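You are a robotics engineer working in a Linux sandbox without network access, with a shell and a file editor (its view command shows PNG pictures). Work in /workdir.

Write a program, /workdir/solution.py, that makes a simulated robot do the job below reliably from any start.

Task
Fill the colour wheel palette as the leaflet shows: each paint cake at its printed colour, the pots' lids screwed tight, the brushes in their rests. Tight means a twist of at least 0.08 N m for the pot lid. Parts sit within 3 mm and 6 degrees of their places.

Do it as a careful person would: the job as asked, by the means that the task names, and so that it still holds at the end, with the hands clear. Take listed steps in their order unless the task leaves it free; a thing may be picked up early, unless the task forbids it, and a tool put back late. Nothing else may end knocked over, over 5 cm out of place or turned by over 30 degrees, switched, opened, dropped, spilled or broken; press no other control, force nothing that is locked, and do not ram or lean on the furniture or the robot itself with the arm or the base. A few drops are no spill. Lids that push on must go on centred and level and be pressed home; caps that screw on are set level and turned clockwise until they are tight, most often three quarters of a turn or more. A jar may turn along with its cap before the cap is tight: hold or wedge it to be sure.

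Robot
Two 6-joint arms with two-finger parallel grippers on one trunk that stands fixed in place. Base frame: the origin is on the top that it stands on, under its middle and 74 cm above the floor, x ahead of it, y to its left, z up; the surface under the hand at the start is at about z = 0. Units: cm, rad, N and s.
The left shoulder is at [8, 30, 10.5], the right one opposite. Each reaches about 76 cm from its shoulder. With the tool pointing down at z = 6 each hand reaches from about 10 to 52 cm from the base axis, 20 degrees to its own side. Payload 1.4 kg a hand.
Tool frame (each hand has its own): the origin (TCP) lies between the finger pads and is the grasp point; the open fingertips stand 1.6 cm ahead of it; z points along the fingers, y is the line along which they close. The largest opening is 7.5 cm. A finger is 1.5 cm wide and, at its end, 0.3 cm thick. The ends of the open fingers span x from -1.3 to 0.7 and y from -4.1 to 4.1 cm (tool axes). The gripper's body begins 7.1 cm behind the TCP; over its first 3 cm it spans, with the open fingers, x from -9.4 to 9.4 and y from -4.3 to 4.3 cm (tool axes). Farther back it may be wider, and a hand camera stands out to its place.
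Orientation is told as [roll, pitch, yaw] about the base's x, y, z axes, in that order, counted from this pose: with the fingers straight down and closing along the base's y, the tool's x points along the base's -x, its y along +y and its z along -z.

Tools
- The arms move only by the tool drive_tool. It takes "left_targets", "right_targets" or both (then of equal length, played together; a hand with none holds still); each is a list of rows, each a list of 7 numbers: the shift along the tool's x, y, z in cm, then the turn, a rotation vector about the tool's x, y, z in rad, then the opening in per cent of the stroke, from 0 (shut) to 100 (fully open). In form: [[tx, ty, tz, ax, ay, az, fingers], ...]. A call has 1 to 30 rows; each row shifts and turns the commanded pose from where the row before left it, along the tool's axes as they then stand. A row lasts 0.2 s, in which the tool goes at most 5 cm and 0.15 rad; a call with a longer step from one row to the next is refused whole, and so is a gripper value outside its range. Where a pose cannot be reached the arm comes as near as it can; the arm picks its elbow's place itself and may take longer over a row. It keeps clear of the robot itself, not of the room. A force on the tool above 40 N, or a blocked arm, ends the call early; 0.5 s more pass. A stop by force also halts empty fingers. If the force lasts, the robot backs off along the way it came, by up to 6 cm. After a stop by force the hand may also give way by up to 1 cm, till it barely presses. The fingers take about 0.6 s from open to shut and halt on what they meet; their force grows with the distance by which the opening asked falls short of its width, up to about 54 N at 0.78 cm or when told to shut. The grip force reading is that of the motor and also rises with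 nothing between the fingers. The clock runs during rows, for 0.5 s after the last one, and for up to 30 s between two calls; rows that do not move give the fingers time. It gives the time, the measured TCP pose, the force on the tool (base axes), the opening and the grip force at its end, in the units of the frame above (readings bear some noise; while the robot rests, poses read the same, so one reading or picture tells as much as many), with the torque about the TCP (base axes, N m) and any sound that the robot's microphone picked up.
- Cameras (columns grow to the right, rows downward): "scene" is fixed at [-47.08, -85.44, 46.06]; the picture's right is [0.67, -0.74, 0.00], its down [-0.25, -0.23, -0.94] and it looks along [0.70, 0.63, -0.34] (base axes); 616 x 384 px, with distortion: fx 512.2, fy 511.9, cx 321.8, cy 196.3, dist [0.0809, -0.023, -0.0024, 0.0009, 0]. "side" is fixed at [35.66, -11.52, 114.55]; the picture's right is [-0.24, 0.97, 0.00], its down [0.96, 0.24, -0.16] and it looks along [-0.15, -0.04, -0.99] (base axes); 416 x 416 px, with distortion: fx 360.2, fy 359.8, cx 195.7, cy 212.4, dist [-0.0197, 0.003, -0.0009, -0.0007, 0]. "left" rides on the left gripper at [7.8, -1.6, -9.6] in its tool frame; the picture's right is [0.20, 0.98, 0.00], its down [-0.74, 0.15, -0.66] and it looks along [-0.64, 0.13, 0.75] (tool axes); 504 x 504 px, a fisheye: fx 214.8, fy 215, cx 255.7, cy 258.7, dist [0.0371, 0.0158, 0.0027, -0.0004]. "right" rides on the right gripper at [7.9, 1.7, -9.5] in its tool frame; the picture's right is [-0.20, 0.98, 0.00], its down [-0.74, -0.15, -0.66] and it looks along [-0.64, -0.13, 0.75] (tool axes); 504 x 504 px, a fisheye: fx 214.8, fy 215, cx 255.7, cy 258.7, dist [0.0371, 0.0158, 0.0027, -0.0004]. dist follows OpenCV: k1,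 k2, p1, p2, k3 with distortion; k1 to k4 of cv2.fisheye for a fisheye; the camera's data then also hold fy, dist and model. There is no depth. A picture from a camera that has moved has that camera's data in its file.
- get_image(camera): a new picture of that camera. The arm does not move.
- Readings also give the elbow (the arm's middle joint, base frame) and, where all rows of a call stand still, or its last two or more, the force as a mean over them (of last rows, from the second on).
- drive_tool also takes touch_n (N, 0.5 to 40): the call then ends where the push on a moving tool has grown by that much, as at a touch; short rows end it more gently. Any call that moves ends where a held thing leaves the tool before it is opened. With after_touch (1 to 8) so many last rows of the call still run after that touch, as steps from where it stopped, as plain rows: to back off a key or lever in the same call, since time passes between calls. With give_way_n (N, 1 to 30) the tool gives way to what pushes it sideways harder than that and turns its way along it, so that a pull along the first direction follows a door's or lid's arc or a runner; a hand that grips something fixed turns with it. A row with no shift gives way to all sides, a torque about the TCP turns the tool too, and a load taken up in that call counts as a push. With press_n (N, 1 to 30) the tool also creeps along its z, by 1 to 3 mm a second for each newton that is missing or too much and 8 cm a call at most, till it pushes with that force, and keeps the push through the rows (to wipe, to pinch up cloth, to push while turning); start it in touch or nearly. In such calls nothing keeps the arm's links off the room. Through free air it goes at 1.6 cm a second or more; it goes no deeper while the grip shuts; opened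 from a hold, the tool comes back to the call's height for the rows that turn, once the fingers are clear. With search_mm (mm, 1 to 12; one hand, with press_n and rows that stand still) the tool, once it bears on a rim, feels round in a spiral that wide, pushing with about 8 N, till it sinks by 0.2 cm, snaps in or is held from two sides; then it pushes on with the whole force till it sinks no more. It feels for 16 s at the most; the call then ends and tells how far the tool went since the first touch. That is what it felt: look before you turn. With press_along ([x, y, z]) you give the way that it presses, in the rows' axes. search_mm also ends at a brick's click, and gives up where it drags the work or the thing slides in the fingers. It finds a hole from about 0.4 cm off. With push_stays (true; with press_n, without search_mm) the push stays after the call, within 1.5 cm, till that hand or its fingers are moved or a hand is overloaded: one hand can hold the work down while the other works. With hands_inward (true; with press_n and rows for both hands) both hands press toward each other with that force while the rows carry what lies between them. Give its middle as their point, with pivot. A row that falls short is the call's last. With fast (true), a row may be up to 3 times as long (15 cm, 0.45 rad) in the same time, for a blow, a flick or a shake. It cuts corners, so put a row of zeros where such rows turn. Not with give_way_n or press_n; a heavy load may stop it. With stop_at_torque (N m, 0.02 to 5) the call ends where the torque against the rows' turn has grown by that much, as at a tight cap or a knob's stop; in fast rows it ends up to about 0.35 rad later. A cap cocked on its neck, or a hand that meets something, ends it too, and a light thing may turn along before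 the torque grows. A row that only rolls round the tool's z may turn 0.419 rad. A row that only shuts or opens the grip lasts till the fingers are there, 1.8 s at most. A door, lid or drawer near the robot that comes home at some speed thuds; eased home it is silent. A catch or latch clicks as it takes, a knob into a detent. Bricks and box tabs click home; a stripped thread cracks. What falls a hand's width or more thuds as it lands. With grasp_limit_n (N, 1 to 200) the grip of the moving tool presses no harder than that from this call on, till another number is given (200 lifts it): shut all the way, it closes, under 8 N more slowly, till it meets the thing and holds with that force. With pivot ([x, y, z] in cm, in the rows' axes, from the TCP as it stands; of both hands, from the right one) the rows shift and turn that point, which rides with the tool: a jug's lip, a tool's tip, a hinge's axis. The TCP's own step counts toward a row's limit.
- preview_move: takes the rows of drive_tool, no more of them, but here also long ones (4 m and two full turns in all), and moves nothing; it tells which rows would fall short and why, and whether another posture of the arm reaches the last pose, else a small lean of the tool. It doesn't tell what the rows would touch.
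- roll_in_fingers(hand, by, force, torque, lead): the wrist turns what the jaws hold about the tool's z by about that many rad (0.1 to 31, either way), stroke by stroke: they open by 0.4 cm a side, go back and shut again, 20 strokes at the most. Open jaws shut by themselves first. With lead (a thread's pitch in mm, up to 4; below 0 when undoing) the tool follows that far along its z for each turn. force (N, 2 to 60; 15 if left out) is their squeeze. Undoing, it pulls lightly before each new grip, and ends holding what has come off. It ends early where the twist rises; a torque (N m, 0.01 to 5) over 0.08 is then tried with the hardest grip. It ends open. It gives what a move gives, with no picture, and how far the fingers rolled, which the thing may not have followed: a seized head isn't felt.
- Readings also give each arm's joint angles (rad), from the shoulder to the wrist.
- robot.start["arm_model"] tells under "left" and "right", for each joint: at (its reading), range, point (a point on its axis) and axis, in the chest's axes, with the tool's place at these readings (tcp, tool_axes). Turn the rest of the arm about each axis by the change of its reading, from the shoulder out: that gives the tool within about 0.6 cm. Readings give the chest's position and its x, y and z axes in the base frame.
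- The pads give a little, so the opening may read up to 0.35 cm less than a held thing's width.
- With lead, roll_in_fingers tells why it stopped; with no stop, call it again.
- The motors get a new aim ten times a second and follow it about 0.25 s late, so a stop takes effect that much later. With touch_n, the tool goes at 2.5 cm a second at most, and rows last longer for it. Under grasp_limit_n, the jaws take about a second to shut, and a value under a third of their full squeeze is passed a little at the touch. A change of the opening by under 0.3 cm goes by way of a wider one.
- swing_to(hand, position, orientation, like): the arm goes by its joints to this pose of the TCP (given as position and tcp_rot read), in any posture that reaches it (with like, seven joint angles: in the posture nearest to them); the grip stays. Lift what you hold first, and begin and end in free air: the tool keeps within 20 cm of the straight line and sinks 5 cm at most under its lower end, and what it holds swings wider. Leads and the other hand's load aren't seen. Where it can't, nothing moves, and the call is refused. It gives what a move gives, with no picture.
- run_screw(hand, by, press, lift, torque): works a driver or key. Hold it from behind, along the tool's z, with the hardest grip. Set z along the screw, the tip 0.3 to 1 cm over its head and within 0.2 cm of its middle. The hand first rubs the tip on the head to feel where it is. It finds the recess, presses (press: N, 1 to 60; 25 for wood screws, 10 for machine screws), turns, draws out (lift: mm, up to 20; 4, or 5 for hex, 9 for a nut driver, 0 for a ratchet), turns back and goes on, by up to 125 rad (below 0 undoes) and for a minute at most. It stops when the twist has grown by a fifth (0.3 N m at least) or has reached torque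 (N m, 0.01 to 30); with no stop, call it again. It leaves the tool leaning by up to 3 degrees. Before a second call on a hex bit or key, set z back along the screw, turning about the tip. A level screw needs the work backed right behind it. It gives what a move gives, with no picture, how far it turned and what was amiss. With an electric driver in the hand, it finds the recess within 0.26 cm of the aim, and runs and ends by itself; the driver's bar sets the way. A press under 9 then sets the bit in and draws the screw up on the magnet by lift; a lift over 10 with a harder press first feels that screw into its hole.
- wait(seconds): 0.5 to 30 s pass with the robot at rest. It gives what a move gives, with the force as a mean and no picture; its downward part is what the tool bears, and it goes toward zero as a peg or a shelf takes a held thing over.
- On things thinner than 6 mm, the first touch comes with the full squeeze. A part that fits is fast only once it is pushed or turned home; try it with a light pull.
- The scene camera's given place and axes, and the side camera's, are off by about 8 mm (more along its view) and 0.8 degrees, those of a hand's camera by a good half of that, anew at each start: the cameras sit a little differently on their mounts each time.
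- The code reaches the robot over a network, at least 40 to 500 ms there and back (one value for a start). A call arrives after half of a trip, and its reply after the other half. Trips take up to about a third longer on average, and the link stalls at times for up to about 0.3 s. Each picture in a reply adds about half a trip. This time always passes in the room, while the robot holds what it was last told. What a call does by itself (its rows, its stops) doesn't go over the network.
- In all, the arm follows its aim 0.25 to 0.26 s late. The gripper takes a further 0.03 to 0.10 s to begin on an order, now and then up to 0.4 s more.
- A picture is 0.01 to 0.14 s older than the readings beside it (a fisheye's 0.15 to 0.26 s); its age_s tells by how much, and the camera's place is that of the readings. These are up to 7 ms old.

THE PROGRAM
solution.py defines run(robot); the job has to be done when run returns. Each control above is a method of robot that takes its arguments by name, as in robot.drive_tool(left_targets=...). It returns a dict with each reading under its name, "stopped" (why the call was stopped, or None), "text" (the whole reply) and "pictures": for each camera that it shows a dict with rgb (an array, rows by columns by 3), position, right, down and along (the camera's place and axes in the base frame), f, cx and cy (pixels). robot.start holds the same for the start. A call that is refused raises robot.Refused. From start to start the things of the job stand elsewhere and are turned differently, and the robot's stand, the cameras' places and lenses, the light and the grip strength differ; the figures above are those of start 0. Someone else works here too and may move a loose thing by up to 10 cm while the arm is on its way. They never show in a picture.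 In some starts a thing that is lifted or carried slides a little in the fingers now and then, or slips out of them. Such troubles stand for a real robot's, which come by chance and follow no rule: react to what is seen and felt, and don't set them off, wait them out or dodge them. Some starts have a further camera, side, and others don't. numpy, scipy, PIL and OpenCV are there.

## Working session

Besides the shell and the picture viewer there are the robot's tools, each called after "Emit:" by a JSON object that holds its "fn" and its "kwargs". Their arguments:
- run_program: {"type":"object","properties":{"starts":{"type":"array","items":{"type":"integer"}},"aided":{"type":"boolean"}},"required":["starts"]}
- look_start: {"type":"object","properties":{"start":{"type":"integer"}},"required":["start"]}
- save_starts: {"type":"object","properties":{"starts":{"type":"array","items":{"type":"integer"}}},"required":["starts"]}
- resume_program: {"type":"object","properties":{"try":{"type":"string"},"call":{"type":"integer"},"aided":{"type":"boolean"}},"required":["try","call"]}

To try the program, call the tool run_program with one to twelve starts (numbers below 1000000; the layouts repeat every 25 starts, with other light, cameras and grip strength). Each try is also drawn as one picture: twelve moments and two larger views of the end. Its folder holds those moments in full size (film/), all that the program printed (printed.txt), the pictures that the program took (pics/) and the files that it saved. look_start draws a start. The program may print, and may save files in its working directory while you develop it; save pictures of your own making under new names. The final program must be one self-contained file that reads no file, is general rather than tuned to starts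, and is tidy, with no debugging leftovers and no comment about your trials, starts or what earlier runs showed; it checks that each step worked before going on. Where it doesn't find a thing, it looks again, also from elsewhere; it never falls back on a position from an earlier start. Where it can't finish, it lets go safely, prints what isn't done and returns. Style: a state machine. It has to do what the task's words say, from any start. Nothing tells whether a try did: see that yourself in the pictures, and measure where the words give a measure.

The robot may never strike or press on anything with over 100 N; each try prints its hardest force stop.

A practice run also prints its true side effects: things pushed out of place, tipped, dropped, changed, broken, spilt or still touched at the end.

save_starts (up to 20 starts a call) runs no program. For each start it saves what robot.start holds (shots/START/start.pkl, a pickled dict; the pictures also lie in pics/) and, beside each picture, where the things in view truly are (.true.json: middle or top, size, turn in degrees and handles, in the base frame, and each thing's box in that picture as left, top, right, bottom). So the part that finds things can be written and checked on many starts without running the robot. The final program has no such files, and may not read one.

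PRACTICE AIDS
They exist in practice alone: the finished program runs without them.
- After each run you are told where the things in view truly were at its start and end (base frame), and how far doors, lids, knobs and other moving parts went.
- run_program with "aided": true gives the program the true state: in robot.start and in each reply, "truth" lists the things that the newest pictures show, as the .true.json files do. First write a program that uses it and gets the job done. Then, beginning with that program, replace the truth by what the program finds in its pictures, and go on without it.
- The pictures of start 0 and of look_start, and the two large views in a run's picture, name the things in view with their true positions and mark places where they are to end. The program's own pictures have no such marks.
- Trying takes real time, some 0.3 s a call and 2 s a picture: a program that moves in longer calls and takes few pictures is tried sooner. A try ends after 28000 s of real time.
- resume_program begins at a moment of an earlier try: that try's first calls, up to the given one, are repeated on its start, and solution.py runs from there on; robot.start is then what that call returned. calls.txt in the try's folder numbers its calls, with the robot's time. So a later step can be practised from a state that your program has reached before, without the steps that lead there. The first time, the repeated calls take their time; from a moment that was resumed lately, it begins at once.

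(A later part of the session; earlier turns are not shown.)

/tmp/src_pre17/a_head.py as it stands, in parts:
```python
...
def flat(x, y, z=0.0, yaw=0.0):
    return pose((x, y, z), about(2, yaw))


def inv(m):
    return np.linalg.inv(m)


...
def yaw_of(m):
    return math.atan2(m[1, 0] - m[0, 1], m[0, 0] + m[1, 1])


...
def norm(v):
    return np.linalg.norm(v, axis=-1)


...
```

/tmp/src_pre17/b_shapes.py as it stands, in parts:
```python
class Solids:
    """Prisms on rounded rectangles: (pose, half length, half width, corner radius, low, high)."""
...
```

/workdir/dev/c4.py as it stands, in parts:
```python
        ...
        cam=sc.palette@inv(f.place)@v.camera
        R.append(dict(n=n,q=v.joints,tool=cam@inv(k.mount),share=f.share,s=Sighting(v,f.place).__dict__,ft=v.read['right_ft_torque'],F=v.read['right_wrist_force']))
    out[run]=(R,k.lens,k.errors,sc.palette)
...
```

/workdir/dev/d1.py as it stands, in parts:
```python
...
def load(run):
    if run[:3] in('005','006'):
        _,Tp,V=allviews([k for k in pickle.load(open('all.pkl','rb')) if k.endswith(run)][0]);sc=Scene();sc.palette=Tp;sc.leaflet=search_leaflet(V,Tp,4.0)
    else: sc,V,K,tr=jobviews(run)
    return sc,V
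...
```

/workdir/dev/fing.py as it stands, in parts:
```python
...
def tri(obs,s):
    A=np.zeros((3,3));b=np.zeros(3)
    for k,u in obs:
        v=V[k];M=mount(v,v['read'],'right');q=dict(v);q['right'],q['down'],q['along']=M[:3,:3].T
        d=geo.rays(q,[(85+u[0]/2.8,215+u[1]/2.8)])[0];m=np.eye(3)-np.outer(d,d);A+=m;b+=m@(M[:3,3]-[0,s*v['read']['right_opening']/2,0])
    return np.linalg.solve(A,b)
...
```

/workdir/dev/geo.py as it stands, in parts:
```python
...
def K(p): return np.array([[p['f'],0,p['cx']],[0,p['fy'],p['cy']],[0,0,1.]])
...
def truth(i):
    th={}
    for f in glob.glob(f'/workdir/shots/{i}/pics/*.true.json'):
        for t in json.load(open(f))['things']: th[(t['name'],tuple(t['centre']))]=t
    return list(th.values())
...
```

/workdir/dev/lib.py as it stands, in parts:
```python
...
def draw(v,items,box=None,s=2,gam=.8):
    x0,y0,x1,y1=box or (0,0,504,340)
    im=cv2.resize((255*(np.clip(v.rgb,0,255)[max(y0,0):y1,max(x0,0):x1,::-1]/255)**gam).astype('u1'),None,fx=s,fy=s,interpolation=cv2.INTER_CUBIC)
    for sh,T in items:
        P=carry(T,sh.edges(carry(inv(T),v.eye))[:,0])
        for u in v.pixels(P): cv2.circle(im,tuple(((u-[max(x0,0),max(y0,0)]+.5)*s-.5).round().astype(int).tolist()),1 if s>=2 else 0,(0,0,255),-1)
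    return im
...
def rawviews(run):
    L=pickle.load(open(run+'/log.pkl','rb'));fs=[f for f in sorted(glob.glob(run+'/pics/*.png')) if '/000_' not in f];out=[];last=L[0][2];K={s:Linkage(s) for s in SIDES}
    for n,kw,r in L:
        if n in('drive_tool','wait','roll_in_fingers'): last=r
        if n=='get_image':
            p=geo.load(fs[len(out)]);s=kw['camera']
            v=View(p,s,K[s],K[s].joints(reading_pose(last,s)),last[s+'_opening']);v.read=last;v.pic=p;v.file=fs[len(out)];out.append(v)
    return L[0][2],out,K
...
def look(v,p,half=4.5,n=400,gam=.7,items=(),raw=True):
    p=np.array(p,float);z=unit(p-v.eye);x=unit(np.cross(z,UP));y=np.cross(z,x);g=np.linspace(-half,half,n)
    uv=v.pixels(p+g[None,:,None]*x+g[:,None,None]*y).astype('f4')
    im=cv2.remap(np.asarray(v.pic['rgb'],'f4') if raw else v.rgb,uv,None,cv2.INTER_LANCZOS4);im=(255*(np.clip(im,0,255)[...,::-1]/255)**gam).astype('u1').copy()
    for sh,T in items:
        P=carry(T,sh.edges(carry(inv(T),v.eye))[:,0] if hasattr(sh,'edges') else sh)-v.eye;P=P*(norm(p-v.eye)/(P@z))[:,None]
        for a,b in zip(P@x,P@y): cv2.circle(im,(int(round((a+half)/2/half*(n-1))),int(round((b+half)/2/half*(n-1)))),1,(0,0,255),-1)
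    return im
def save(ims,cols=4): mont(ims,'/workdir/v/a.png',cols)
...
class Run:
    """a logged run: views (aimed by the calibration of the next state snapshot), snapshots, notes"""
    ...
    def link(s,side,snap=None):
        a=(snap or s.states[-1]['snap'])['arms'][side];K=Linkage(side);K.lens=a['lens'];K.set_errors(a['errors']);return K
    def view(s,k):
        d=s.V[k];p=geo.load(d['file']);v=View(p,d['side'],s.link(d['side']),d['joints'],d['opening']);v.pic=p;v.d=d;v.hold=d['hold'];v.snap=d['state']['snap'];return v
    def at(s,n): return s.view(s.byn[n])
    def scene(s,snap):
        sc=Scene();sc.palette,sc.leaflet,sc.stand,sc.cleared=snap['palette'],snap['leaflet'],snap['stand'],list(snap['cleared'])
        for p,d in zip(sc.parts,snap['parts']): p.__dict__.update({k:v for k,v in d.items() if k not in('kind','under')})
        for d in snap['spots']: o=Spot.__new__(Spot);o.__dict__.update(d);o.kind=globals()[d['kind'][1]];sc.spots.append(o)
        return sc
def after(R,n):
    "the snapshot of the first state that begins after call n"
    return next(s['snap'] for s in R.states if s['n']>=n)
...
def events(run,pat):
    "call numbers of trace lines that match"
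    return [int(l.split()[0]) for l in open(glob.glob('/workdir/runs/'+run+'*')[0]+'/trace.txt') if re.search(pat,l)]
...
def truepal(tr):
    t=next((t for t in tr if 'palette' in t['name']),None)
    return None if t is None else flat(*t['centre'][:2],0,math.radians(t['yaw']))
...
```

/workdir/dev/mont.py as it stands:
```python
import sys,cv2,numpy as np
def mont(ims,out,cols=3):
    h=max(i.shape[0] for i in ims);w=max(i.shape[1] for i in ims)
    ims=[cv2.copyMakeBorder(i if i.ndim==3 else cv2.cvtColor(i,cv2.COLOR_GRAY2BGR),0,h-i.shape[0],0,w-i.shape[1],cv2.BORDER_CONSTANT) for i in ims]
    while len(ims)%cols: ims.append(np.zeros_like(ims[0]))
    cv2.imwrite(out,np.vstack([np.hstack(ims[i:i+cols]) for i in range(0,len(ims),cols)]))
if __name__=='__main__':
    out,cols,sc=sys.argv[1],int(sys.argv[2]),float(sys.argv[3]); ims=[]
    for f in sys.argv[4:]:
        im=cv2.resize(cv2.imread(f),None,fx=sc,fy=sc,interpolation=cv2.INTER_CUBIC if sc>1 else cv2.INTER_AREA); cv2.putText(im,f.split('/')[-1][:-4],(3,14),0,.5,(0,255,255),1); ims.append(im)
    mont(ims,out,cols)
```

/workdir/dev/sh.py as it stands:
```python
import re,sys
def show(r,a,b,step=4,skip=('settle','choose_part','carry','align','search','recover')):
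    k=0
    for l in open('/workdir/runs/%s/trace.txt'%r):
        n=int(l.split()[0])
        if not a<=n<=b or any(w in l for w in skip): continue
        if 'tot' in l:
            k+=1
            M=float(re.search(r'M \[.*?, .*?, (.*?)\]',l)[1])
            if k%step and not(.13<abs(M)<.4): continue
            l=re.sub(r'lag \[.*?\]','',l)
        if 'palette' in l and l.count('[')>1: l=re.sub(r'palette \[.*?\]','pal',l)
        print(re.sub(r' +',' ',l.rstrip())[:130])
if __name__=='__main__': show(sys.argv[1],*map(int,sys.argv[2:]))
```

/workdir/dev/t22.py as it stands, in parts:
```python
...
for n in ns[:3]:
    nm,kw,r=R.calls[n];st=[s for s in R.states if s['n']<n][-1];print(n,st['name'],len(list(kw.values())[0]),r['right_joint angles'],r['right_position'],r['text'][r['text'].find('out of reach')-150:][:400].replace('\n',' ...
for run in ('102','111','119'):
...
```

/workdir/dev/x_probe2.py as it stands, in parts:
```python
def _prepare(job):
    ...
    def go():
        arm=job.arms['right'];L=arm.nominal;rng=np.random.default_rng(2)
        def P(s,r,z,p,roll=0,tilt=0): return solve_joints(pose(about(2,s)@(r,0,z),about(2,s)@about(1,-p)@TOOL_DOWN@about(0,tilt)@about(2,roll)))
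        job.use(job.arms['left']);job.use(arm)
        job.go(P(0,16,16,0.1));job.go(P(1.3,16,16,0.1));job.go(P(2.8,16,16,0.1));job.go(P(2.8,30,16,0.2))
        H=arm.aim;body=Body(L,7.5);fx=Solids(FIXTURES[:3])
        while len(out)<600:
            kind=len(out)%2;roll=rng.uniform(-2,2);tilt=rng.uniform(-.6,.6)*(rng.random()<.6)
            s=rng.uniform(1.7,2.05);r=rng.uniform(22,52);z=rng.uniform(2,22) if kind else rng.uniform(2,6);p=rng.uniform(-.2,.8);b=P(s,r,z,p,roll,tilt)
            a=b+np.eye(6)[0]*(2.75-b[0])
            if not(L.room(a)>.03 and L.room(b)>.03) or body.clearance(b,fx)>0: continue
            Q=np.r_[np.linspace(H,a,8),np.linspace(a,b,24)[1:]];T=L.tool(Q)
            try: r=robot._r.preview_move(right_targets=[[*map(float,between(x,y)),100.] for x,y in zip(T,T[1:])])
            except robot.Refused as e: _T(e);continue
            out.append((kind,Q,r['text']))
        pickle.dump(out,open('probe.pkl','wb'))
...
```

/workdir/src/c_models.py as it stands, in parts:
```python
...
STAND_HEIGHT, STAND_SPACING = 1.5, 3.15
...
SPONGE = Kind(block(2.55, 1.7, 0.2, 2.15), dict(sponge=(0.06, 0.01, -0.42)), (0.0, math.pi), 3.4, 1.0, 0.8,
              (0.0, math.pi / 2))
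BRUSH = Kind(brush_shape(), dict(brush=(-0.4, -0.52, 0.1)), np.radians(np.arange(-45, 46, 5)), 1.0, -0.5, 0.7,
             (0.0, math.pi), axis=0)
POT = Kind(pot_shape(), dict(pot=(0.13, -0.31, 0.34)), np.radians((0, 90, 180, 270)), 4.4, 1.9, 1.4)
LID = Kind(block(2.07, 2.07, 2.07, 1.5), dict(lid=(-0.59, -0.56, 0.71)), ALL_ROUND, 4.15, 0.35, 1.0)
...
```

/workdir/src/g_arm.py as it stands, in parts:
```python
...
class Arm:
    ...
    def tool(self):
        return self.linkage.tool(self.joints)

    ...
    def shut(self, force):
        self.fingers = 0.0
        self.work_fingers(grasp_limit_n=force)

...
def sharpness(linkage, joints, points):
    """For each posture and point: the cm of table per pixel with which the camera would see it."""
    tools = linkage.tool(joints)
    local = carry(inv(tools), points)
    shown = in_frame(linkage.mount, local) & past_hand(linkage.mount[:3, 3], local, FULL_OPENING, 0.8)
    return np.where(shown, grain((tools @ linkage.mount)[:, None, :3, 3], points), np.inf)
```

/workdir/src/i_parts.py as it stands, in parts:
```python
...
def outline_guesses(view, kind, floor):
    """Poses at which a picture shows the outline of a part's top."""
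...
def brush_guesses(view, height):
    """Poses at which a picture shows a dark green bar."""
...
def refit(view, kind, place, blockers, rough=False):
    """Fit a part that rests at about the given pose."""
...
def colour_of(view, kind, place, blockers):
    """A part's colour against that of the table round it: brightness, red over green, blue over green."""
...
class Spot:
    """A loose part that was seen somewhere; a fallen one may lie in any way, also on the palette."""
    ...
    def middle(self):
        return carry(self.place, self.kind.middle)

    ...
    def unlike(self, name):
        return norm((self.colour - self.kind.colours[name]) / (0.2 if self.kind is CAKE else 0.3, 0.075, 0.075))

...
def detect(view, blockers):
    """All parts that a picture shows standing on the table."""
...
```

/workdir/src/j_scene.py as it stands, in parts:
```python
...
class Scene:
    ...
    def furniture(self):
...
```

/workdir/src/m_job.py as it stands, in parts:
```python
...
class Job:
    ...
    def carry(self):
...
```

```bash
cd /workdir/dev && python sh.py 017_start131 621 690 | cut -c1-120; python - <<'E'
from lib import *
R=Run('017_start131')
for n in range(634,652):
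    k,kw,r=R.calls[n]
    if k=='drive_tool': print(n,len(kw['right_targets']),kw.get('grasp_limit_n'),r['right_opening'],r['right_position'],r['right_ft_torque'][2],r['right_wrist_force'],r['stopped'])
ns=[v['n'] for v in R.V if 621<v['n']<690];print(ns)
ims=[]
for n in ns[1:9]:
    v=R.at(n);sc=R.scene(v.snap);p=sc.parts[18]
    im=look(v,carry(sc.palette,p.seat[:3,3]),8,380);cv2.putText(im,str(n),(5,18),0,.6,(0,255,255),2);ims.append(im)
save(ims)
E
```

```text
621 952 palette [ 0.033 -0.09 0.051 0.003 -0.005 -0.001]
621 952 verdict pot 0.78 0.55 1 None
621 952 plan lid right final True cost 4.0 pitch 10 [ 41.047 -50.032 0.75 ]
621 952 reach lid right
624 955 grasp lid right
629 964 opening 4.16 [-0.244 0. 0.071 0. -0. 0. ]
632 969 load True [0.216 0.031 0.331 0. 0.016 0. ]
632 969 pal [-0.112 -0.13 2.266 0.012 0.008 -0.004]
636 973 load True [ 0.209 0.03 0.33 0. 0.011 -0. ]
636 973 pal [ 0.249 0.016 1.258 -0.011 0.001 0.019]
639 976 load True [ 0.213 0.025 0.339 0.001 0.015 -0. ]
639 976 pal [ 0.011 -0.072 1.277 -0.016 0.019 0.031]
639 976 insert lid right
640 978 screw lid right
650 1003 !! Setback('it has come off the pot')
687 1080 plan lid right final True cost 4.3 pitch 10 [ 36.5 -58.713 0.75 ]
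687 1080 reach lid right
690 1086 grasp lid right
634 3 None 4.16 [41.64, -36.42, 8.12] -0.01 [1.7, -1.1, -0.5] None
635 2 None 4.16 [41.61, -36.28, 8.15] 0.06 [3.6, -1.1, -0.6] None
637 2 None 4.16 [41.66, -36.54, 8.16] -0.01 [1.6, -0.7, 0.9] None
638 2 None 4.16 [41.67, -36.59, 8.15] 0.06 [4.3, -1.3, 1.1] None
640 5 None 4.16 [41.59, -36.68, 7.27] 0.07 [-1.5, 0.3, 4.1] None
641 2 28.0 4.16 [41.59, -36.68, 7.27] 0.04 [-2.2, -0.5, 4.2] None
642 10 None 4.16 [41.34, -36.97, 7.39] 0.05 [4.9, -0.1, 2.7] None
643 8 None 4.16 [41.17, -36.81, 7.35] 0.04 [4.2, -1.0, 4.5] None
644 8 None 4.16 [41.1, -36.61, 7.26] 0.04 [-2.2, 0.8, 3.7] None
645 8 None 4.16 [41.18, -36.47, 7.2] 0.05 [-3.1, 1.6, 3.6] None
646 4 None 4.16 [41.21, -36.44, 7.22] 0.1 [-1.2, -0.2, 3.5] None
647 2 None 6.16 [41.21, -36.54, 6.94] 0.04 [-3.8, 0.8, -0.8] None
648 30 None 6.17 [41.05, -37.53, 6.58] -0.11 [-5.8, -1.8, 0.5] None
649 9 None 6.16 [41.49, -38.73, 7.05] -0.16 [-5.6, -2.6, 1.6] None
650 2 28.0 0.0 [43.39, -38.34, 7.36] -0.06 [-0.6, -1.2, 1.6] None
651 4 None 0.0 [43.17, -38.41, 9.19] -0.01 [1.1, -0.5, -2.0] None
[624, 632, 636, 639, 654, 657, 660, 663, 666, 669, 672, 675, 678, 681, 684, 687]
```

View /workdir/v/a.png

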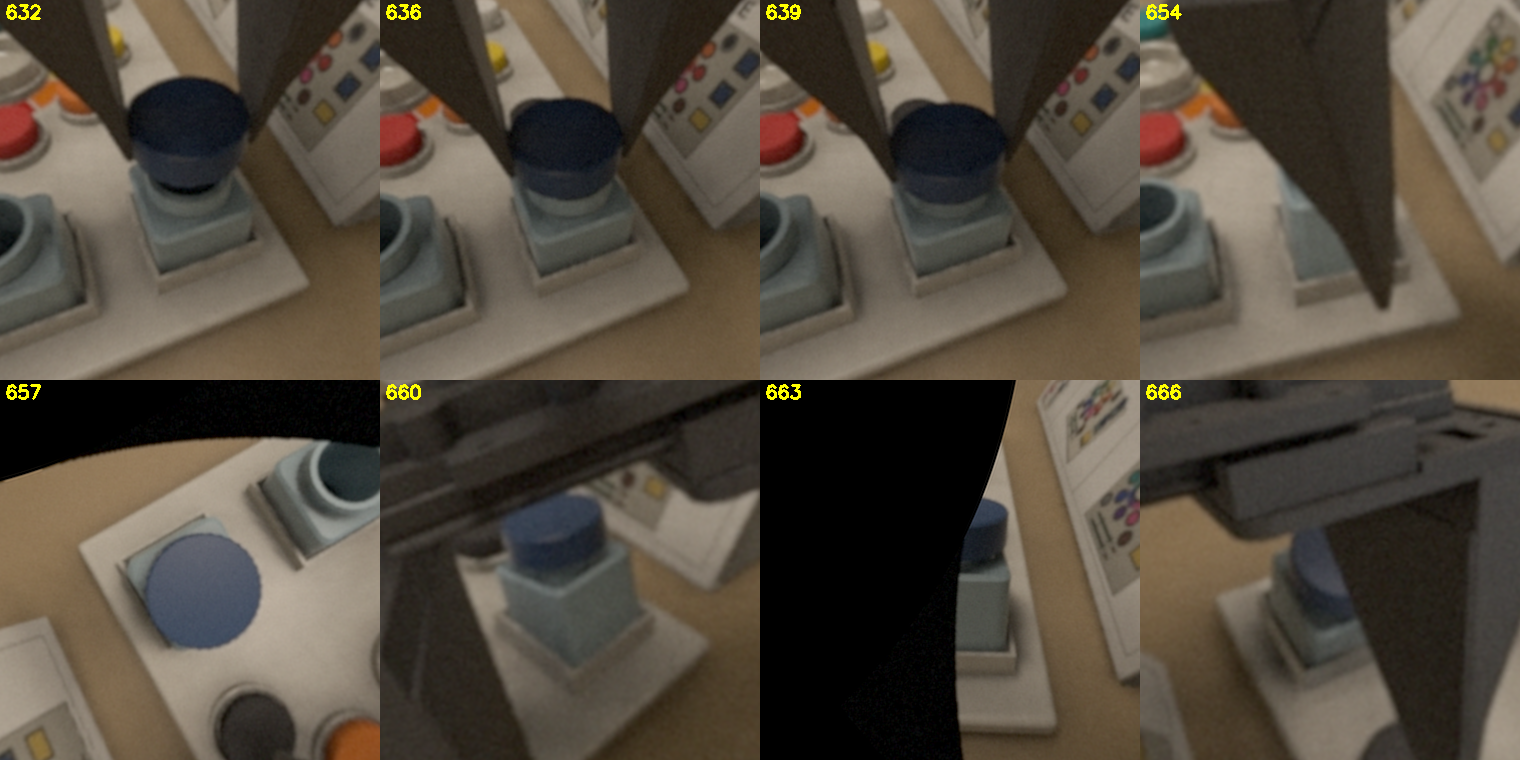

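```bash
cd /workdir/dev && python - <<'E'
from lib import *
R=Run('017_start131')
sn=after(R,640);K=R.link('right');sc=R.scene(sn);seat=sn['local']@sc.parts[18].seat;hold=sn['arms']['right']['hold']
for d in R.notes:
    if 640<=d['n']<=651:
        print(d['n'],'q',d['q'],'aim-q',d['aim']-d['q'],'lid',(inv(seat)@K.tool(d['q'])@hold)[:3,3],'aim',(inv(seat)@K.tool(d['aim'])@hold)[:3,3])
for n in (648,649): print(R.calls[n][2]['text'][:300]); print(R.calls[n][2]['right_joint angles'])
print(d['leads'])
E
```

```text
640 q [-0.145  0.333  1.621  1.163 -0.169 -1.574] aim-q [ 0.006  0.021 -0.003 -0.001  0.008  0.014] lid [0.102 0.084 0.543] aim [ 0.018  0.047 -0.056]
641 q [-0.143  0.333  1.621  1.163 -0.167 -1.574] aim-q [ 0.004  0.021 -0.003 -0.001  0.006  0.014] lid [0.069 0.091 0.546] aim [ 0.018  0.047 -0.056]
642 q [-0.157  0.318  1.641  1.055 -0.144 -0.994] aim-q [-0.006 -0.025 -0.002 -0.016  0.01   0.034] lid [ 0.169 -0.113  0.557] aim [0.555 0.278 1.47 ]
643 q [-0.167  0.318  1.646  0.987 -0.059 -0.411] aim-q [-0.009 -0.016  0.003 -0.021  0.012  0.036] lid [ 0.075 -0.134  0.497] aim [0.522 0.262 0.97 ]
644 q [-0.185  0.319  1.648  0.975  0.041  0.161] aim-q [-0.007  0.011 -0.003  0.01   0.02   0.039] lid [ 0.006 -0.122  0.442] aim [ 0.413 -0.389  0.155]
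645 q [-0.2    0.323  1.641  1.025  0.131  0.744] aim-q [-0.006  0.024 -0.02   0.014  0.026  0.036] lid [-0.085 -0.009  0.413] aim [0.538 0.121 0.109]
646 q [-0.202  0.323  1.639  1.039  0.144  0.845] aim-q [-0.006  0.011 -0.02   0.015  0.026  0.034] lid [-0.075  0.024  0.45 ] aim [0.557 0.195 0.566]
647 q [-0.204  0.332  1.639  1.041  0.151  0.863] aim-q [-0.004  0.002 -0.02   0.013  0.019  0.016] lid [ 0.068 -0.037  0.144] aim [0.557 0.195 0.566]
649 q [-0.174  0.353  1.611  1.21  -0.109 -1.858] aim-q [ 0.015  0.009 -0.013  0.025 -0.051 -0.032] lid [ 2.105 -0.016  0.219] aim [0.586 0.059 0.131]
650 q [-0.169  0.354  1.597  1.163 -0.141 -1.91 ] aim-q [ 0.01   0.008  0.001  0.072 -0.019  0.02 ] lid [1.551 1.964 0.508] aim [0.586 0.059 0.131]
651 q [-0.171  0.346  1.536  1.24  -0.137 -1.91 ] aim-q [ 0.    -0.04  -0.029  0.015  0.009  0.005] lid [1.657 1.733 2.279] aim [1.874 2.159 4.47 ]
time_s: 997.6
left_position: [16.24, 44.95, 11.8]
left_tcp_rot: [-0.001, 0.009, 0.972]
left_wrist_force: [0.4, -0.2, -0.1]
left_ft_torque: [0.07, 0.03, -0.01]
left_opening: 7.5
left_gripper_force: 0.0
left_joint angles: [-0.972, -0.171, 0.0, 2.011, 1.311, 1.569, 0.002]
left_elbow: [4.6, 27.89, 36.49
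[-0.159, 0.347, 0.0, 1.634, 1.103, 1.435, -1.244]
time_s: 1000.1
left_position: [16.24, 44.95, 11.8]
left_tcp_rot: [-0.001, 0.009, 0.972]
left_wrist_force: [-0.1, -0.8, -0.3]
left_ft_torque: [0.01, 0.01, 0.04]
left_opening: 7.5
left_gripper_force: 0.0
left_joint angles: [-0.972, -0.171, 0.0, 2.011, 1.311, 1.569, 0.002]
left_elbow: [4.61, 27.99, 36.
[-0.176, 0.353, 0.0, 1.611, 1.211, 1.463, -1.859]
[[-0.006  0.029 -0.014 -0.07  -0.05   0.006]
 [ 0.02   0.1    0.053  0.003  0.046  0.025]]
```

```bash
cd /workdir/dev && cat p1.py && grep -E 'plan brush' ../runs/017_start1*/trace.txt | cut -c12-140; python - <<'E'
from lib import *
for run,n in (('017_start112',370),('017_start118',385)):
    R=Run(run);sn=after(R,n);sc=R.scene(sn)
    print(run,sc.palette[:3,3],sc.stand if sc.stand is None else sc.stand[:3,3],[(s.middle,round(yaw_of(s.place),2)) for s in sc.spots])
E
```

```text
from lib import *
from multiprocessing import Pool
import sys
class R:
    start=pickle.load(open('/workdir/shots/0/start.pkl','rb'))
DET={r[0].split('start')[1]:r for r in pickle.load(open('det.pkl','rb'))[::-1]}
def mk(i):
    job=Job(R);sc=job.scene;tr=geo.truth(i)
    for t in tr:
        n=t['name'].split()[0];P=flat(*t['centre'][:2],0,math.radians(t['yaw']))
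        if n=='colour': sc.palette=P;sc.leaflet=behind_palette(P)@flat(0,3.5)
        else:
            k,n={'mixing':(DISH,'dish'),'water':(POT,'pot')}.get(n,(CAKE,n));sc.spots.append(Spot(k,P,np.array(k.colours[n]),.1))
    if str(i) in DET:
        _,parts,pal,leaf,stand=DET[str(i)];T=sc.palette@inv(pal);sc.leaflet=sc.leaflet if leaf is None else T@leaf;sc.stand=None if stand is None else T@stand
        for n,P in parts:
            k=dict(brush=BRUSH,sponge=SPONGE,lid=LID).get(n)
            if k: sc.spots.append(Spot(k,T@P,np.array(k.colours[n]),.1))
    return job
def one(i):
    job=mk(i);sc=job.scene;out=[];t=time.time()
    for a in job.arms.values(): a.joints=job.parking(a)
    for part in sc.parts:
        spot=sc.whereabouts().get(part)
        if spot is None: part.seated=True;continue
        txt=part.name[:3]+':'
        for k in range(3):
            hands=[Hand(a,part.kind,job.obstacles(a,spot)) for a in job.arms.values()]
            m=plan_move(sc,hands,part,spot,job.arm);job.arm=m.arm
            txt+='%s%d(%.1f)'%(m.arm.side[0].upper(),round(math.degrees(math.asin((flat(0,0,0,-m.way)@m.grip)[0,2]))),m.cost)
            if m.final or m.cost==np.inf: break
            spot.place=m.goal
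        out.append(txt);sc.cleared.append(spot.middle);sc.spots.remove(spot);part.seated=True
    print(i,round(time.time()-t),' '.join(out),flush=True)
if __name__=='__main__':
    Pool(2).map(one,[int(a) for a in sys.argv[1:]],1)
_start112/trace.txt:334 507    plan brush right final True cost 5.2 pitch -10 [ 37.589 -57.329   1.5  ]
_start112/trace.txt:338 516    plan brush right final True cost 4.5 pitch 10 [ 38.02  -56.891   1.5  ]
_start112/trace.txt:341 521    plan brush right final True cost 5.4 pitch -10 [ 38.171 -57.433   1.5  ]
_start112/trace.txt:344 525    plan brush right final True cost 4.5 pitch 10 [ 38.094 -57.131   1.5  ]
_start112/trace.txt:347 530    plan brush right final True cost 5.4 pitch -10 [ 38.187 -58.176   1.5  ]
_start114/trace.txt:383 651    plan brush right final True cost 2.5 pitch -10 [ 49.023 -41.228   1.5  ]
_start114/trace.txt:415 692    plan brush right final True cost 2.8 pitch -10 [ 45.506 -41.581   1.5  ]
_start115/trace.txt:615 951    plan brush right final True cost 2.4 pitch -10 [ 45.846 -55.662   1.5  ]
_start116/trace.txt:423 752    plan brush right final True cost 5.0 pitch 0 [ 43.611 -56.929   1.5  ]
_start116/trace.txt:464 840    plan brush right final True cost 5.1 pitch 0 [ 40.601 -58.125   1.5  ]
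_start116/trace.txt:482 871    plan brush right final True cost 7.1 pitch 10 [ 43.884 -56.936   1.5  ]
_start117/trace.txt:365 635    plan brush right final True cost 4.1 pitch 10 [ 50.053 -54.413   1.5  ]
_start117/trace.txt:434 804    plan brush right final True cost 5.6 pitch 10 [ 53.28  -53.522   1.5  ]
_start121/trace.txt:356 513    plan brush right final True cost 2.7 pitch -10 [ 47.751 -54.257   1.5  ]
_start121/trace.txt:374 541    plan brush right final True cost 3.3 pitch -10 [ 44.543 -53.816   1.5  ]
_start122/trace.txt:416 762    plan brush right final True cost 2.5 pitch 10 [ 50.214 -52.82    1.5  ]
_start123/trace.txt:514 888    plan brush right final True cost 2.4 pitch 10 [ 47.021 -39.272   1.5  ]
_start123/trace.txt:535 919    plan brush right final True cost 4.4 pitch 10 [ 43.768 -38.933   1.5  ]
_start124/trace.txt:408 657    plan brush right final True cost 2.7 pitch -10 [ 48.208 -50.563   1.5  ]
_start131/trace.txt:468 712    plan brush right final True cost 2.8 pitch -10 [ 53.294 -54.29    1.5  ]
_start131/trace.txt:490 744    plan brush left final False cost 8.3 pitch 30 [57.787 40.548  1.5  ]
_start131/trace.txt:534 831    plan brush right final True cost 4.3 pitch -10 [ 49.819 -53.426   1.5  ]
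017_start112 [ 28.715 -23.516   0.   ] [ 40.478 -57.262   0.   ] [(array([ 32.7  , -44.626,   0.75 ]), -0.0), (array([ 23.825, -45.77 ,   1.8  ]), 0.26), (array([ 23.68 , -53.434,   1.8  ]), 0.09), (array([ 29.795, -67.756,   0.75 ]), 0.0), (array([ 40.443, -56.849,   1.5  ]), -1.39), (array([ 39.308, -57.947,   1.5  ]), -1.37), (array([ 41.648, -56.577,   1.5  ]), -1.37)]
017_start118 [34.956 -8.266  0.   ] [ 54.359 -38.257   0.   ] [(array([ 30.259, -32.316,   1.8  ]), 0.45), (array([ 30.474, -39.774,   1.8  ]), -0.15), (array([ 39.314, -29.907,   0.75 ]), 0.0), (array([ 43.238, -37.03 ,   0.75 ]), 0.0), (array([ 55.002, -39.854,   1.5  ]), -1.25), (array([ 51.872, -40.889,   1.5  ]), -1.26), (array([ 55.913, -37.735,   1.5  ]), 1.89), (array([ 52.805, -38.779,   1.5  ]), 1.92)]
```

```bash
cd /workdir/dev && cat > t30.py <<'E'
from lib import *
# all brush detections in a run
def dets(run,upto):
    R=Run(run);out=[]
    for k,d in enumerate(R.V):
        if d['n']>upto or d['state']['name'] not in('find_palette','calibrate','find_leaflet','search','reach'): continue
        v=R.view(k);sc=R.scene(after(R,60))
        gs=brush_guesses(v,STAND_HEIGHT)
        if not gs: continue
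        import lib;og=lib.outline_guesses;lib.outline_guesses=lambda *a:[]
        try: S=detect(v,Solids(sc.furniture()))
        finally: lib.outline_guesses=og
        if S: print(d['n'],d['side'][0],' '.join('(%.1f %.1f y%.2f g%.2f)'%(*s.middle[:2],yaw_of(s.place),s.coarse) for s in S))
for a in sys.argv[1:]:
    r,n=a.split(':');print(r);dets('017_start'+r,int(n))
E
python t30.py 112:372 118:386 131:500 116:480
```

```text
112
16 r (38.1 -57.4 y-1.36 g0.18)
54 r (40.8 -56.7 y-1.39 g0.09) (37.6 -57.3 y-1.39 g0.10)
57 r (40.4 -56.8 y-1.39 g0.11)
153 r (39.3 -57.9 y-1.37 g0.19)
338 r (41.4 -56.7 y-1.39 g0.09) (38.0 -56.9 y1.76 g0.08)
341 r (41.6 -56.8 y-1.38 g0.09) (38.2 -58.1 y-1.39 g0.07)
344 r (41.5 -56.7 y-1.38 g0.09) (38.1 -57.1 y1.76 g0.08)
347 r (41.5 -56.9 y-1.38 g0.09) (38.2 -58.2 y-1.39 g0.07)
350 r (37.9 -57.5 y-1.39 g0.07) (41.6 -56.6 y-1.37 g0.09)
118
13 r (55.6 -39.7 y-1.23 g0.17)
57 r (55.0 -39.9 y-1.25 g0.09) (51.9 -40.9 y-1.26 g0.10)
366 r (55.9 -37.7 y1.89 g0.20) (52.8 -38.8 y1.92 g0.18)
131
16 r (53.5 -54.1 y-1.67 g0.21) (50.1 -55.1 y-1.67 g0.20)
49 r (49.8 -53.8 y-1.68 g0.09) (53.0 -54.1 y-1.68 g0.10)
65 r (49.9 -53.8 y-1.67 g0.13) (53.3 -54.3 y-1.66 g0.13)
73 l (57.8 40.5 y-3.14 g0.15)
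99 r (50.0 -53.6 y-1.67 g0.09)
471 r (49.8 -53.4 y-1.67 g0.08)
116
16 r (44.0 -56.9 y-1.31 g0.19)
52 r (40.8 -57.3 y-1.30 g0.21)
55 r (40.7 -57.8 y-1.30 g0.10) (43.8 -56.9 y-1.30 g0.10)
67 r (40.4 -57.8 y-1.30 g0.11) (43.6 -56.9 y-1.30 g0.10)
112 r (40.5 -57.4 y-1.30 g0.10)
115 r (43.6 -56.9 y-1.30 g0.11) (40.4 -57.8 y-1.30 g0.12)
426 r (43.7 -57.0 y-1.30 g0.08)
430 r (43.9 -57.5 y-1.30 g0.11)
433 r (43.7 -56.9 y-1.31 g0.07) (40.6 -58.1 y-1.31 g0.07)
436 r (43.6 -56.9 y-1.29 g0.10)
439 r (40.5 -57.3 y-1.31 g0.11)
448 r (43.7 -57.1 y-1.30 g0.11) (40.4 -58.0 y-1.29 g0.12)
451 r (43.6 -57.2 y-1.31 g0.19) (40.2 -57.9 y-1.35 g0.20)
464 r (43.9 -56.7 y-1.30 g0.10) (40.7 -57.5 y-1.31 g0.10)
467 r (43.9 -56.9 y-1.31 g0.09)
```

```bash
cd /workdir/dev && python - <<'E'
from lib import *
ims=[]
for r,n,p in (('112',338,(39,-57,1.5)),('112',341,(39,-57,1.5)),('112',54,(39,-57,1.5)),('116',426,(43,-57,1.5)),('131',73,(57.8,40.5,1.5)),('131',495,(57.8,40.5,1.5))):
    R=Run('017_start'+r);v=R.at(n);sc=R.scene(after(R,60));S=[s for s in detect(v,Solids(sc.furniture())) if s.kind is BRUSH]
    im=look(v,p,13,500,items=[(BRUSH.shape,s.place) for s in S]);cv2.putText(im,'%s %d'%(r,n),(5,18),0,.6,(0,255,255),2);ims.append(im)
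save(ims,3)
E
```

```text
(no output)
```

View /workdir/v/a.png

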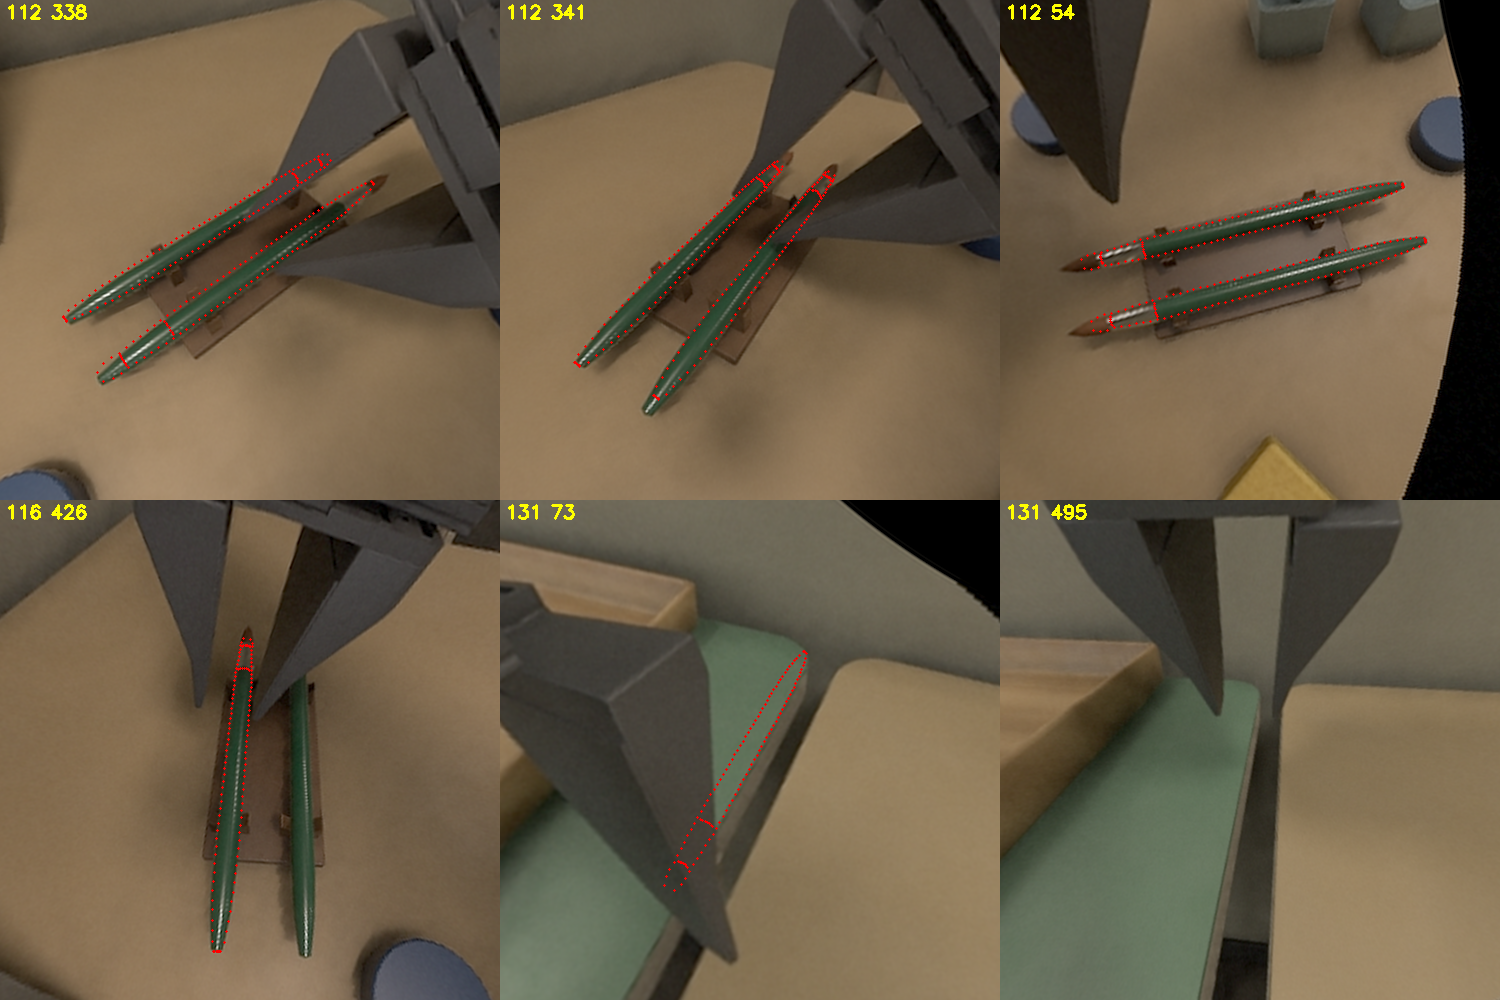

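```bash
cd /workdir/dev && for r in 112 114 116 117 118 121 123 131; do echo $r searches $(grep -c ' search ' ../runs/017_start$r/trace.txt) first: $(grep -m1 -n ' plan ' ../runs/017_start$r/trace.txt | cut -d' ' -f1); done; python - <<'E'
from lib import *
R=Run('017_start116');p=np.array([19.6,-68.8,2.5]);ims=[]
for k,d in enumerate(R.V):
    if d['state']['name'] in('find_palette','calibrate','find_leaflet','search','reach'):
        K=R.link(d['side']);g=sharpness(K,d['joints'][None],p[None])[0,0]
        if g<.2:
            v=R.view(k);sc=R.scene(after(R,60));B=Solids(sc.furniture())
            G=[q for q in outline_guesses(v,POT,0.) if norm(q[:2,3]-p[:2])<2.5];t=''
            for q in G:
                c=colour_of(v,POT,q,B);f=refit(v,POT,q,B,True);t+=' c%s u%.1f share %.2f n%d'%(c,-1 if c is None else Spot(POT,q,c,.1).unlike('pot'),f.share,f.count)
            print(d['n'],'%.2f'%g,t);ims.append(look(v,p,6,250))
save(ims[:12],6)
# no clear way
for run in ('017_start117','017_start123'):
    R=Run(run)
    for n in events(run,'no clear'):
        st=[s for s in R.states if s['n']<=n];st=[s for s in st if s['name'] not in('recover','choose_part')][-2:]
        print(run,n,[(s['name'],s['n'],s['snap']['arm']) for s in st],{k:a['joints'] for k,a in after(R,n)['arms'].items()})
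E
```

```text
112 searches 6 first: 19:61
114 searches 10 first: 27:77
116 searches 36 first: 55:118
117 searches 24 first: 21:62
118 searches 6 first: 19:57
121 searches 6 first: 19:58
123 searches 35 first: 59:111
131 searches 84 first: 55:118
61 0.10 
97 0.11 
467 0.19 
017_start117 416 [('search', 412, 'left'), ('search', 416, 'left')] {'right': array([-1.004, -0.23 ,  1.96 ,  1.413, -0.003, -0.002]), 'left': array([ 2.222, -0.225,  1.934,  1.416, -0.051,  0.072])}
017_start123 87 [('search', 83, 'left'), ('search', 87, 'left')] {'right': array([-1.002, -0.218,  1.96 ,  1.407, -0.001, -0.002]), 'left': array([-2.311,  0.312,  1.67 ,  0.525, -0.379,  1.367])}
017_start123 88 [('search', 87, 'left'), ('search', 88, 'left')] {'right': array([-1.002, -0.218,  1.96 ,  1.407, -0.001, -0.002]), 'left': array([-2.309,  0.305,  1.609,  0.592, -0.383,  1.369])}
017_start123 89 [('search', 88, 'left'), ('search', 89, 'left')] {'right': array([-1.002, -0.218,  1.96 ,  1.407, -0.001, -0.002]), 'left': array([-2.309,  0.3  ,  1.548,  0.657, -0.383,  1.369])}
```

View /workdir/v/a.png

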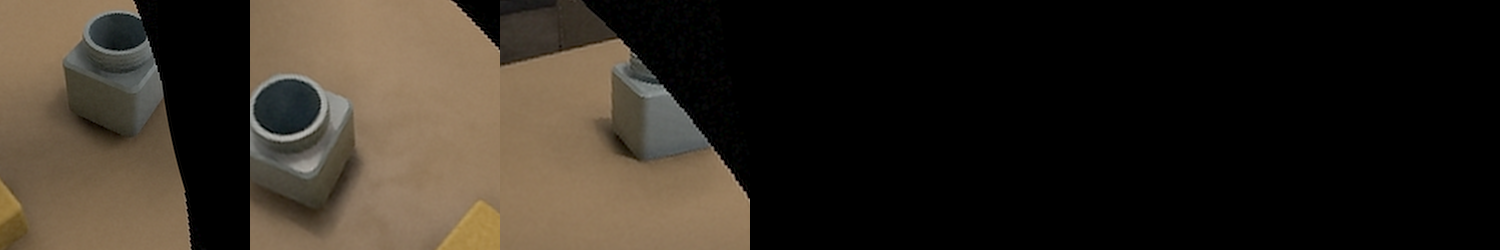

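```bash
cd /workdir/dev && python - <<'E'
from lib import *
R=Run('017_start116');v=R.at(97);sc=R.scene(after(R,60));B=Solids(sc.furniture())
print(v.joints,v.eye,[(t['name'],t['centre']) for t in v.d['truth']])
for s in detect(v,B): print([k for k in s.kind.colours][:1],s.middle,s.coarse)
for q in outline_guesses(v,POT,0.):
    if norm(q[:2,3]-(19.6,-68.8))<7:
        c=colour_of(v,POT,q,B);f=refit(v,POT,q,B,True);print(q[:3,3],c,f.share,f.count,f.place[:3,3])
print(R.link('right').errors, [ (s['name'],s['n']) for s in R.states if 88<s['n']<100])
for n in (95,96):
    k,kw,r=R.calls[n];print(k,len(kw.get('right_targets',[])),r.get('right_joint angles'),r.get('stopped'))
print([ (d['n'],d['aim'],d['q']) for d in R.notes if 93<d['n']<98])
# where do parts lie in the palette frame
U=[]
for i in range(25):
    tr=geo.truth(i);P=truepal(tr);U+=[carry(inv(P),np.array(t['centre']))[:2] for t in tr if 'palette' not in t['name']]
U=np.array(U);print(U.min(0),U.max(0),np.sort(norm(U))[-5:])
U=[]
for f in sorted(glob.glob('/workdir/runs/01[67]_*')):
    try: R=Run(f.split('/')[-1])
    except Exception: continue
    sn=next(s['snap'] for s in R.states if s['name']=='reach');sc=R.scene(sn)
    U+=[carry(inv(sc.palette),s.middle)[:2] for s in sc.spots if s.kind in(SPONGE,LID,BRUSH)]
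U=np.array(U);print(U.min(0),U.max(0),np.sort(norm(U))[-6:])
E
```

```text
[-1.508  0.737  0.922  1.078 -0.148  1.634] [ 20.85  -80.096  21.929] [('colour wheel palette', [29.0, -23.6, 1.3]), ('yellow paint cake', [34.5, 4.8, 0.9]), ('orange paint cake', [23.9, -3.0, 0.9]), ('red paint cake', [10.8, -45.5, 0.9]), ('pink paint cake', [32.0, 24.9, 0.9]), ('purple paint cake', [11.5, 21.8, 0.9]), ('blue paint cake', [9.3, 2.5, 0.9]), ('teal paint cake', [2.4, -42.7, 0.9]), ('green paint cake', [3.8, -56.3, 0.9]), ('white paint cake', [32.5, -1.6, 0.9]), ('black paint cake', [27.4, 16.4, 0.9]), ('brown paint cake', [25.0, 2.9, 0.9]), ('grey paint cake', [11.0, -11.0, 0.9]), ('mixing dish', [43.1, 10.0, 1.0]), ('water pot', [26.7, -46.0, 2.5]), ('water pot', [19.6, -68.8, 2.5])]
['sponge'] [ 24.494 -74.968   1.075] 0.10361186779747919
[-0.033  0.008  0.034  0.05   0.005 -0.064  0.139 -0.155  0.175 -0.001 -0.019 -0.008  0.    -0.008 -0.01 ] [('choose_part', 89), ('search', 89), ('choose_part', 92), ('search', 92), ('choose_part', 97), ('search', 97)]
preview_move 30 None None
drive_tool 21 [-1.51, 0.737, 0.0, 0.922, 1.077, 1.421, 1.635] None
[(94, array([ 1.005, -0.231,  1.974,  1.412, -0.012,  0.01 ]), array([ 0.995, -0.229,  1.97 ,  1.4  , -0.004, -0.006])), (96, array([-1.515,  0.765,  0.895,  1.072, -0.158,  1.646]), array([-1.508,  0.737,  0.922,  1.078, -0.148,  1.634]))]
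[-51.214 -31.466] [50.052 30.607] [49.506 51.13  51.577 51.981 53.087]Traceback (most recent call last):
  File "<stdin>", line 21, in <module>
StopIteration
```

```bash
cd /workdir/dev && python - <<'E'
from lib import *
R=Run('017_start116');ims=[]
for n in (97,61):
    v=R.at(n);sc=R.scene(after(R,120))
    it=[(s.kind.shape,s.place) for s in sc.spots]+[(POT.shape,flat(19.6,-68.8,0,math.radians(-105)))]
    ims.append(draw(v,it,(0,0,504,400),1.4));print(v.d['file'],json.load(open(v.d['file'][:-4]+'.json')))
save(ims,2)
E
```

```text
/workdir/runs/017_start116/pics/122_right.png {'position': [22.24, -81.01, 23.38], 'right': [-0.2071, -0.9155, 0.345], 'down': [-0.8389, 0.3476, 0.4189], 'along': [-0.5034, -0.2026, -0.84], 'f': 214.8, 'cx': 255.7, 'cy': 258.7, 'fy': 215.0, 'dist': [0.0371, 0.0158, 0.0027, -0.0004], 'model': 'fisheye', 'age_s': 0.19}
/workdir/runs/017_start116/pics/079_right.png {'position': [34.03, -67.05, 18.91], 'right': [0.645, -0.3812, 0.6623], 'down': [-0.7641, -0.3371, 0.5501], 'along': [0.0136, -0.8608, -0.5087], 'f': 214.8, 'cx': 255.7, 'cy': 258.7, 'fy': 215.0, 'dist': [0.0371, 0.0158, 0.0027, -0.0004], 'model': 'fisheye', 'age_s': 0.208}
```

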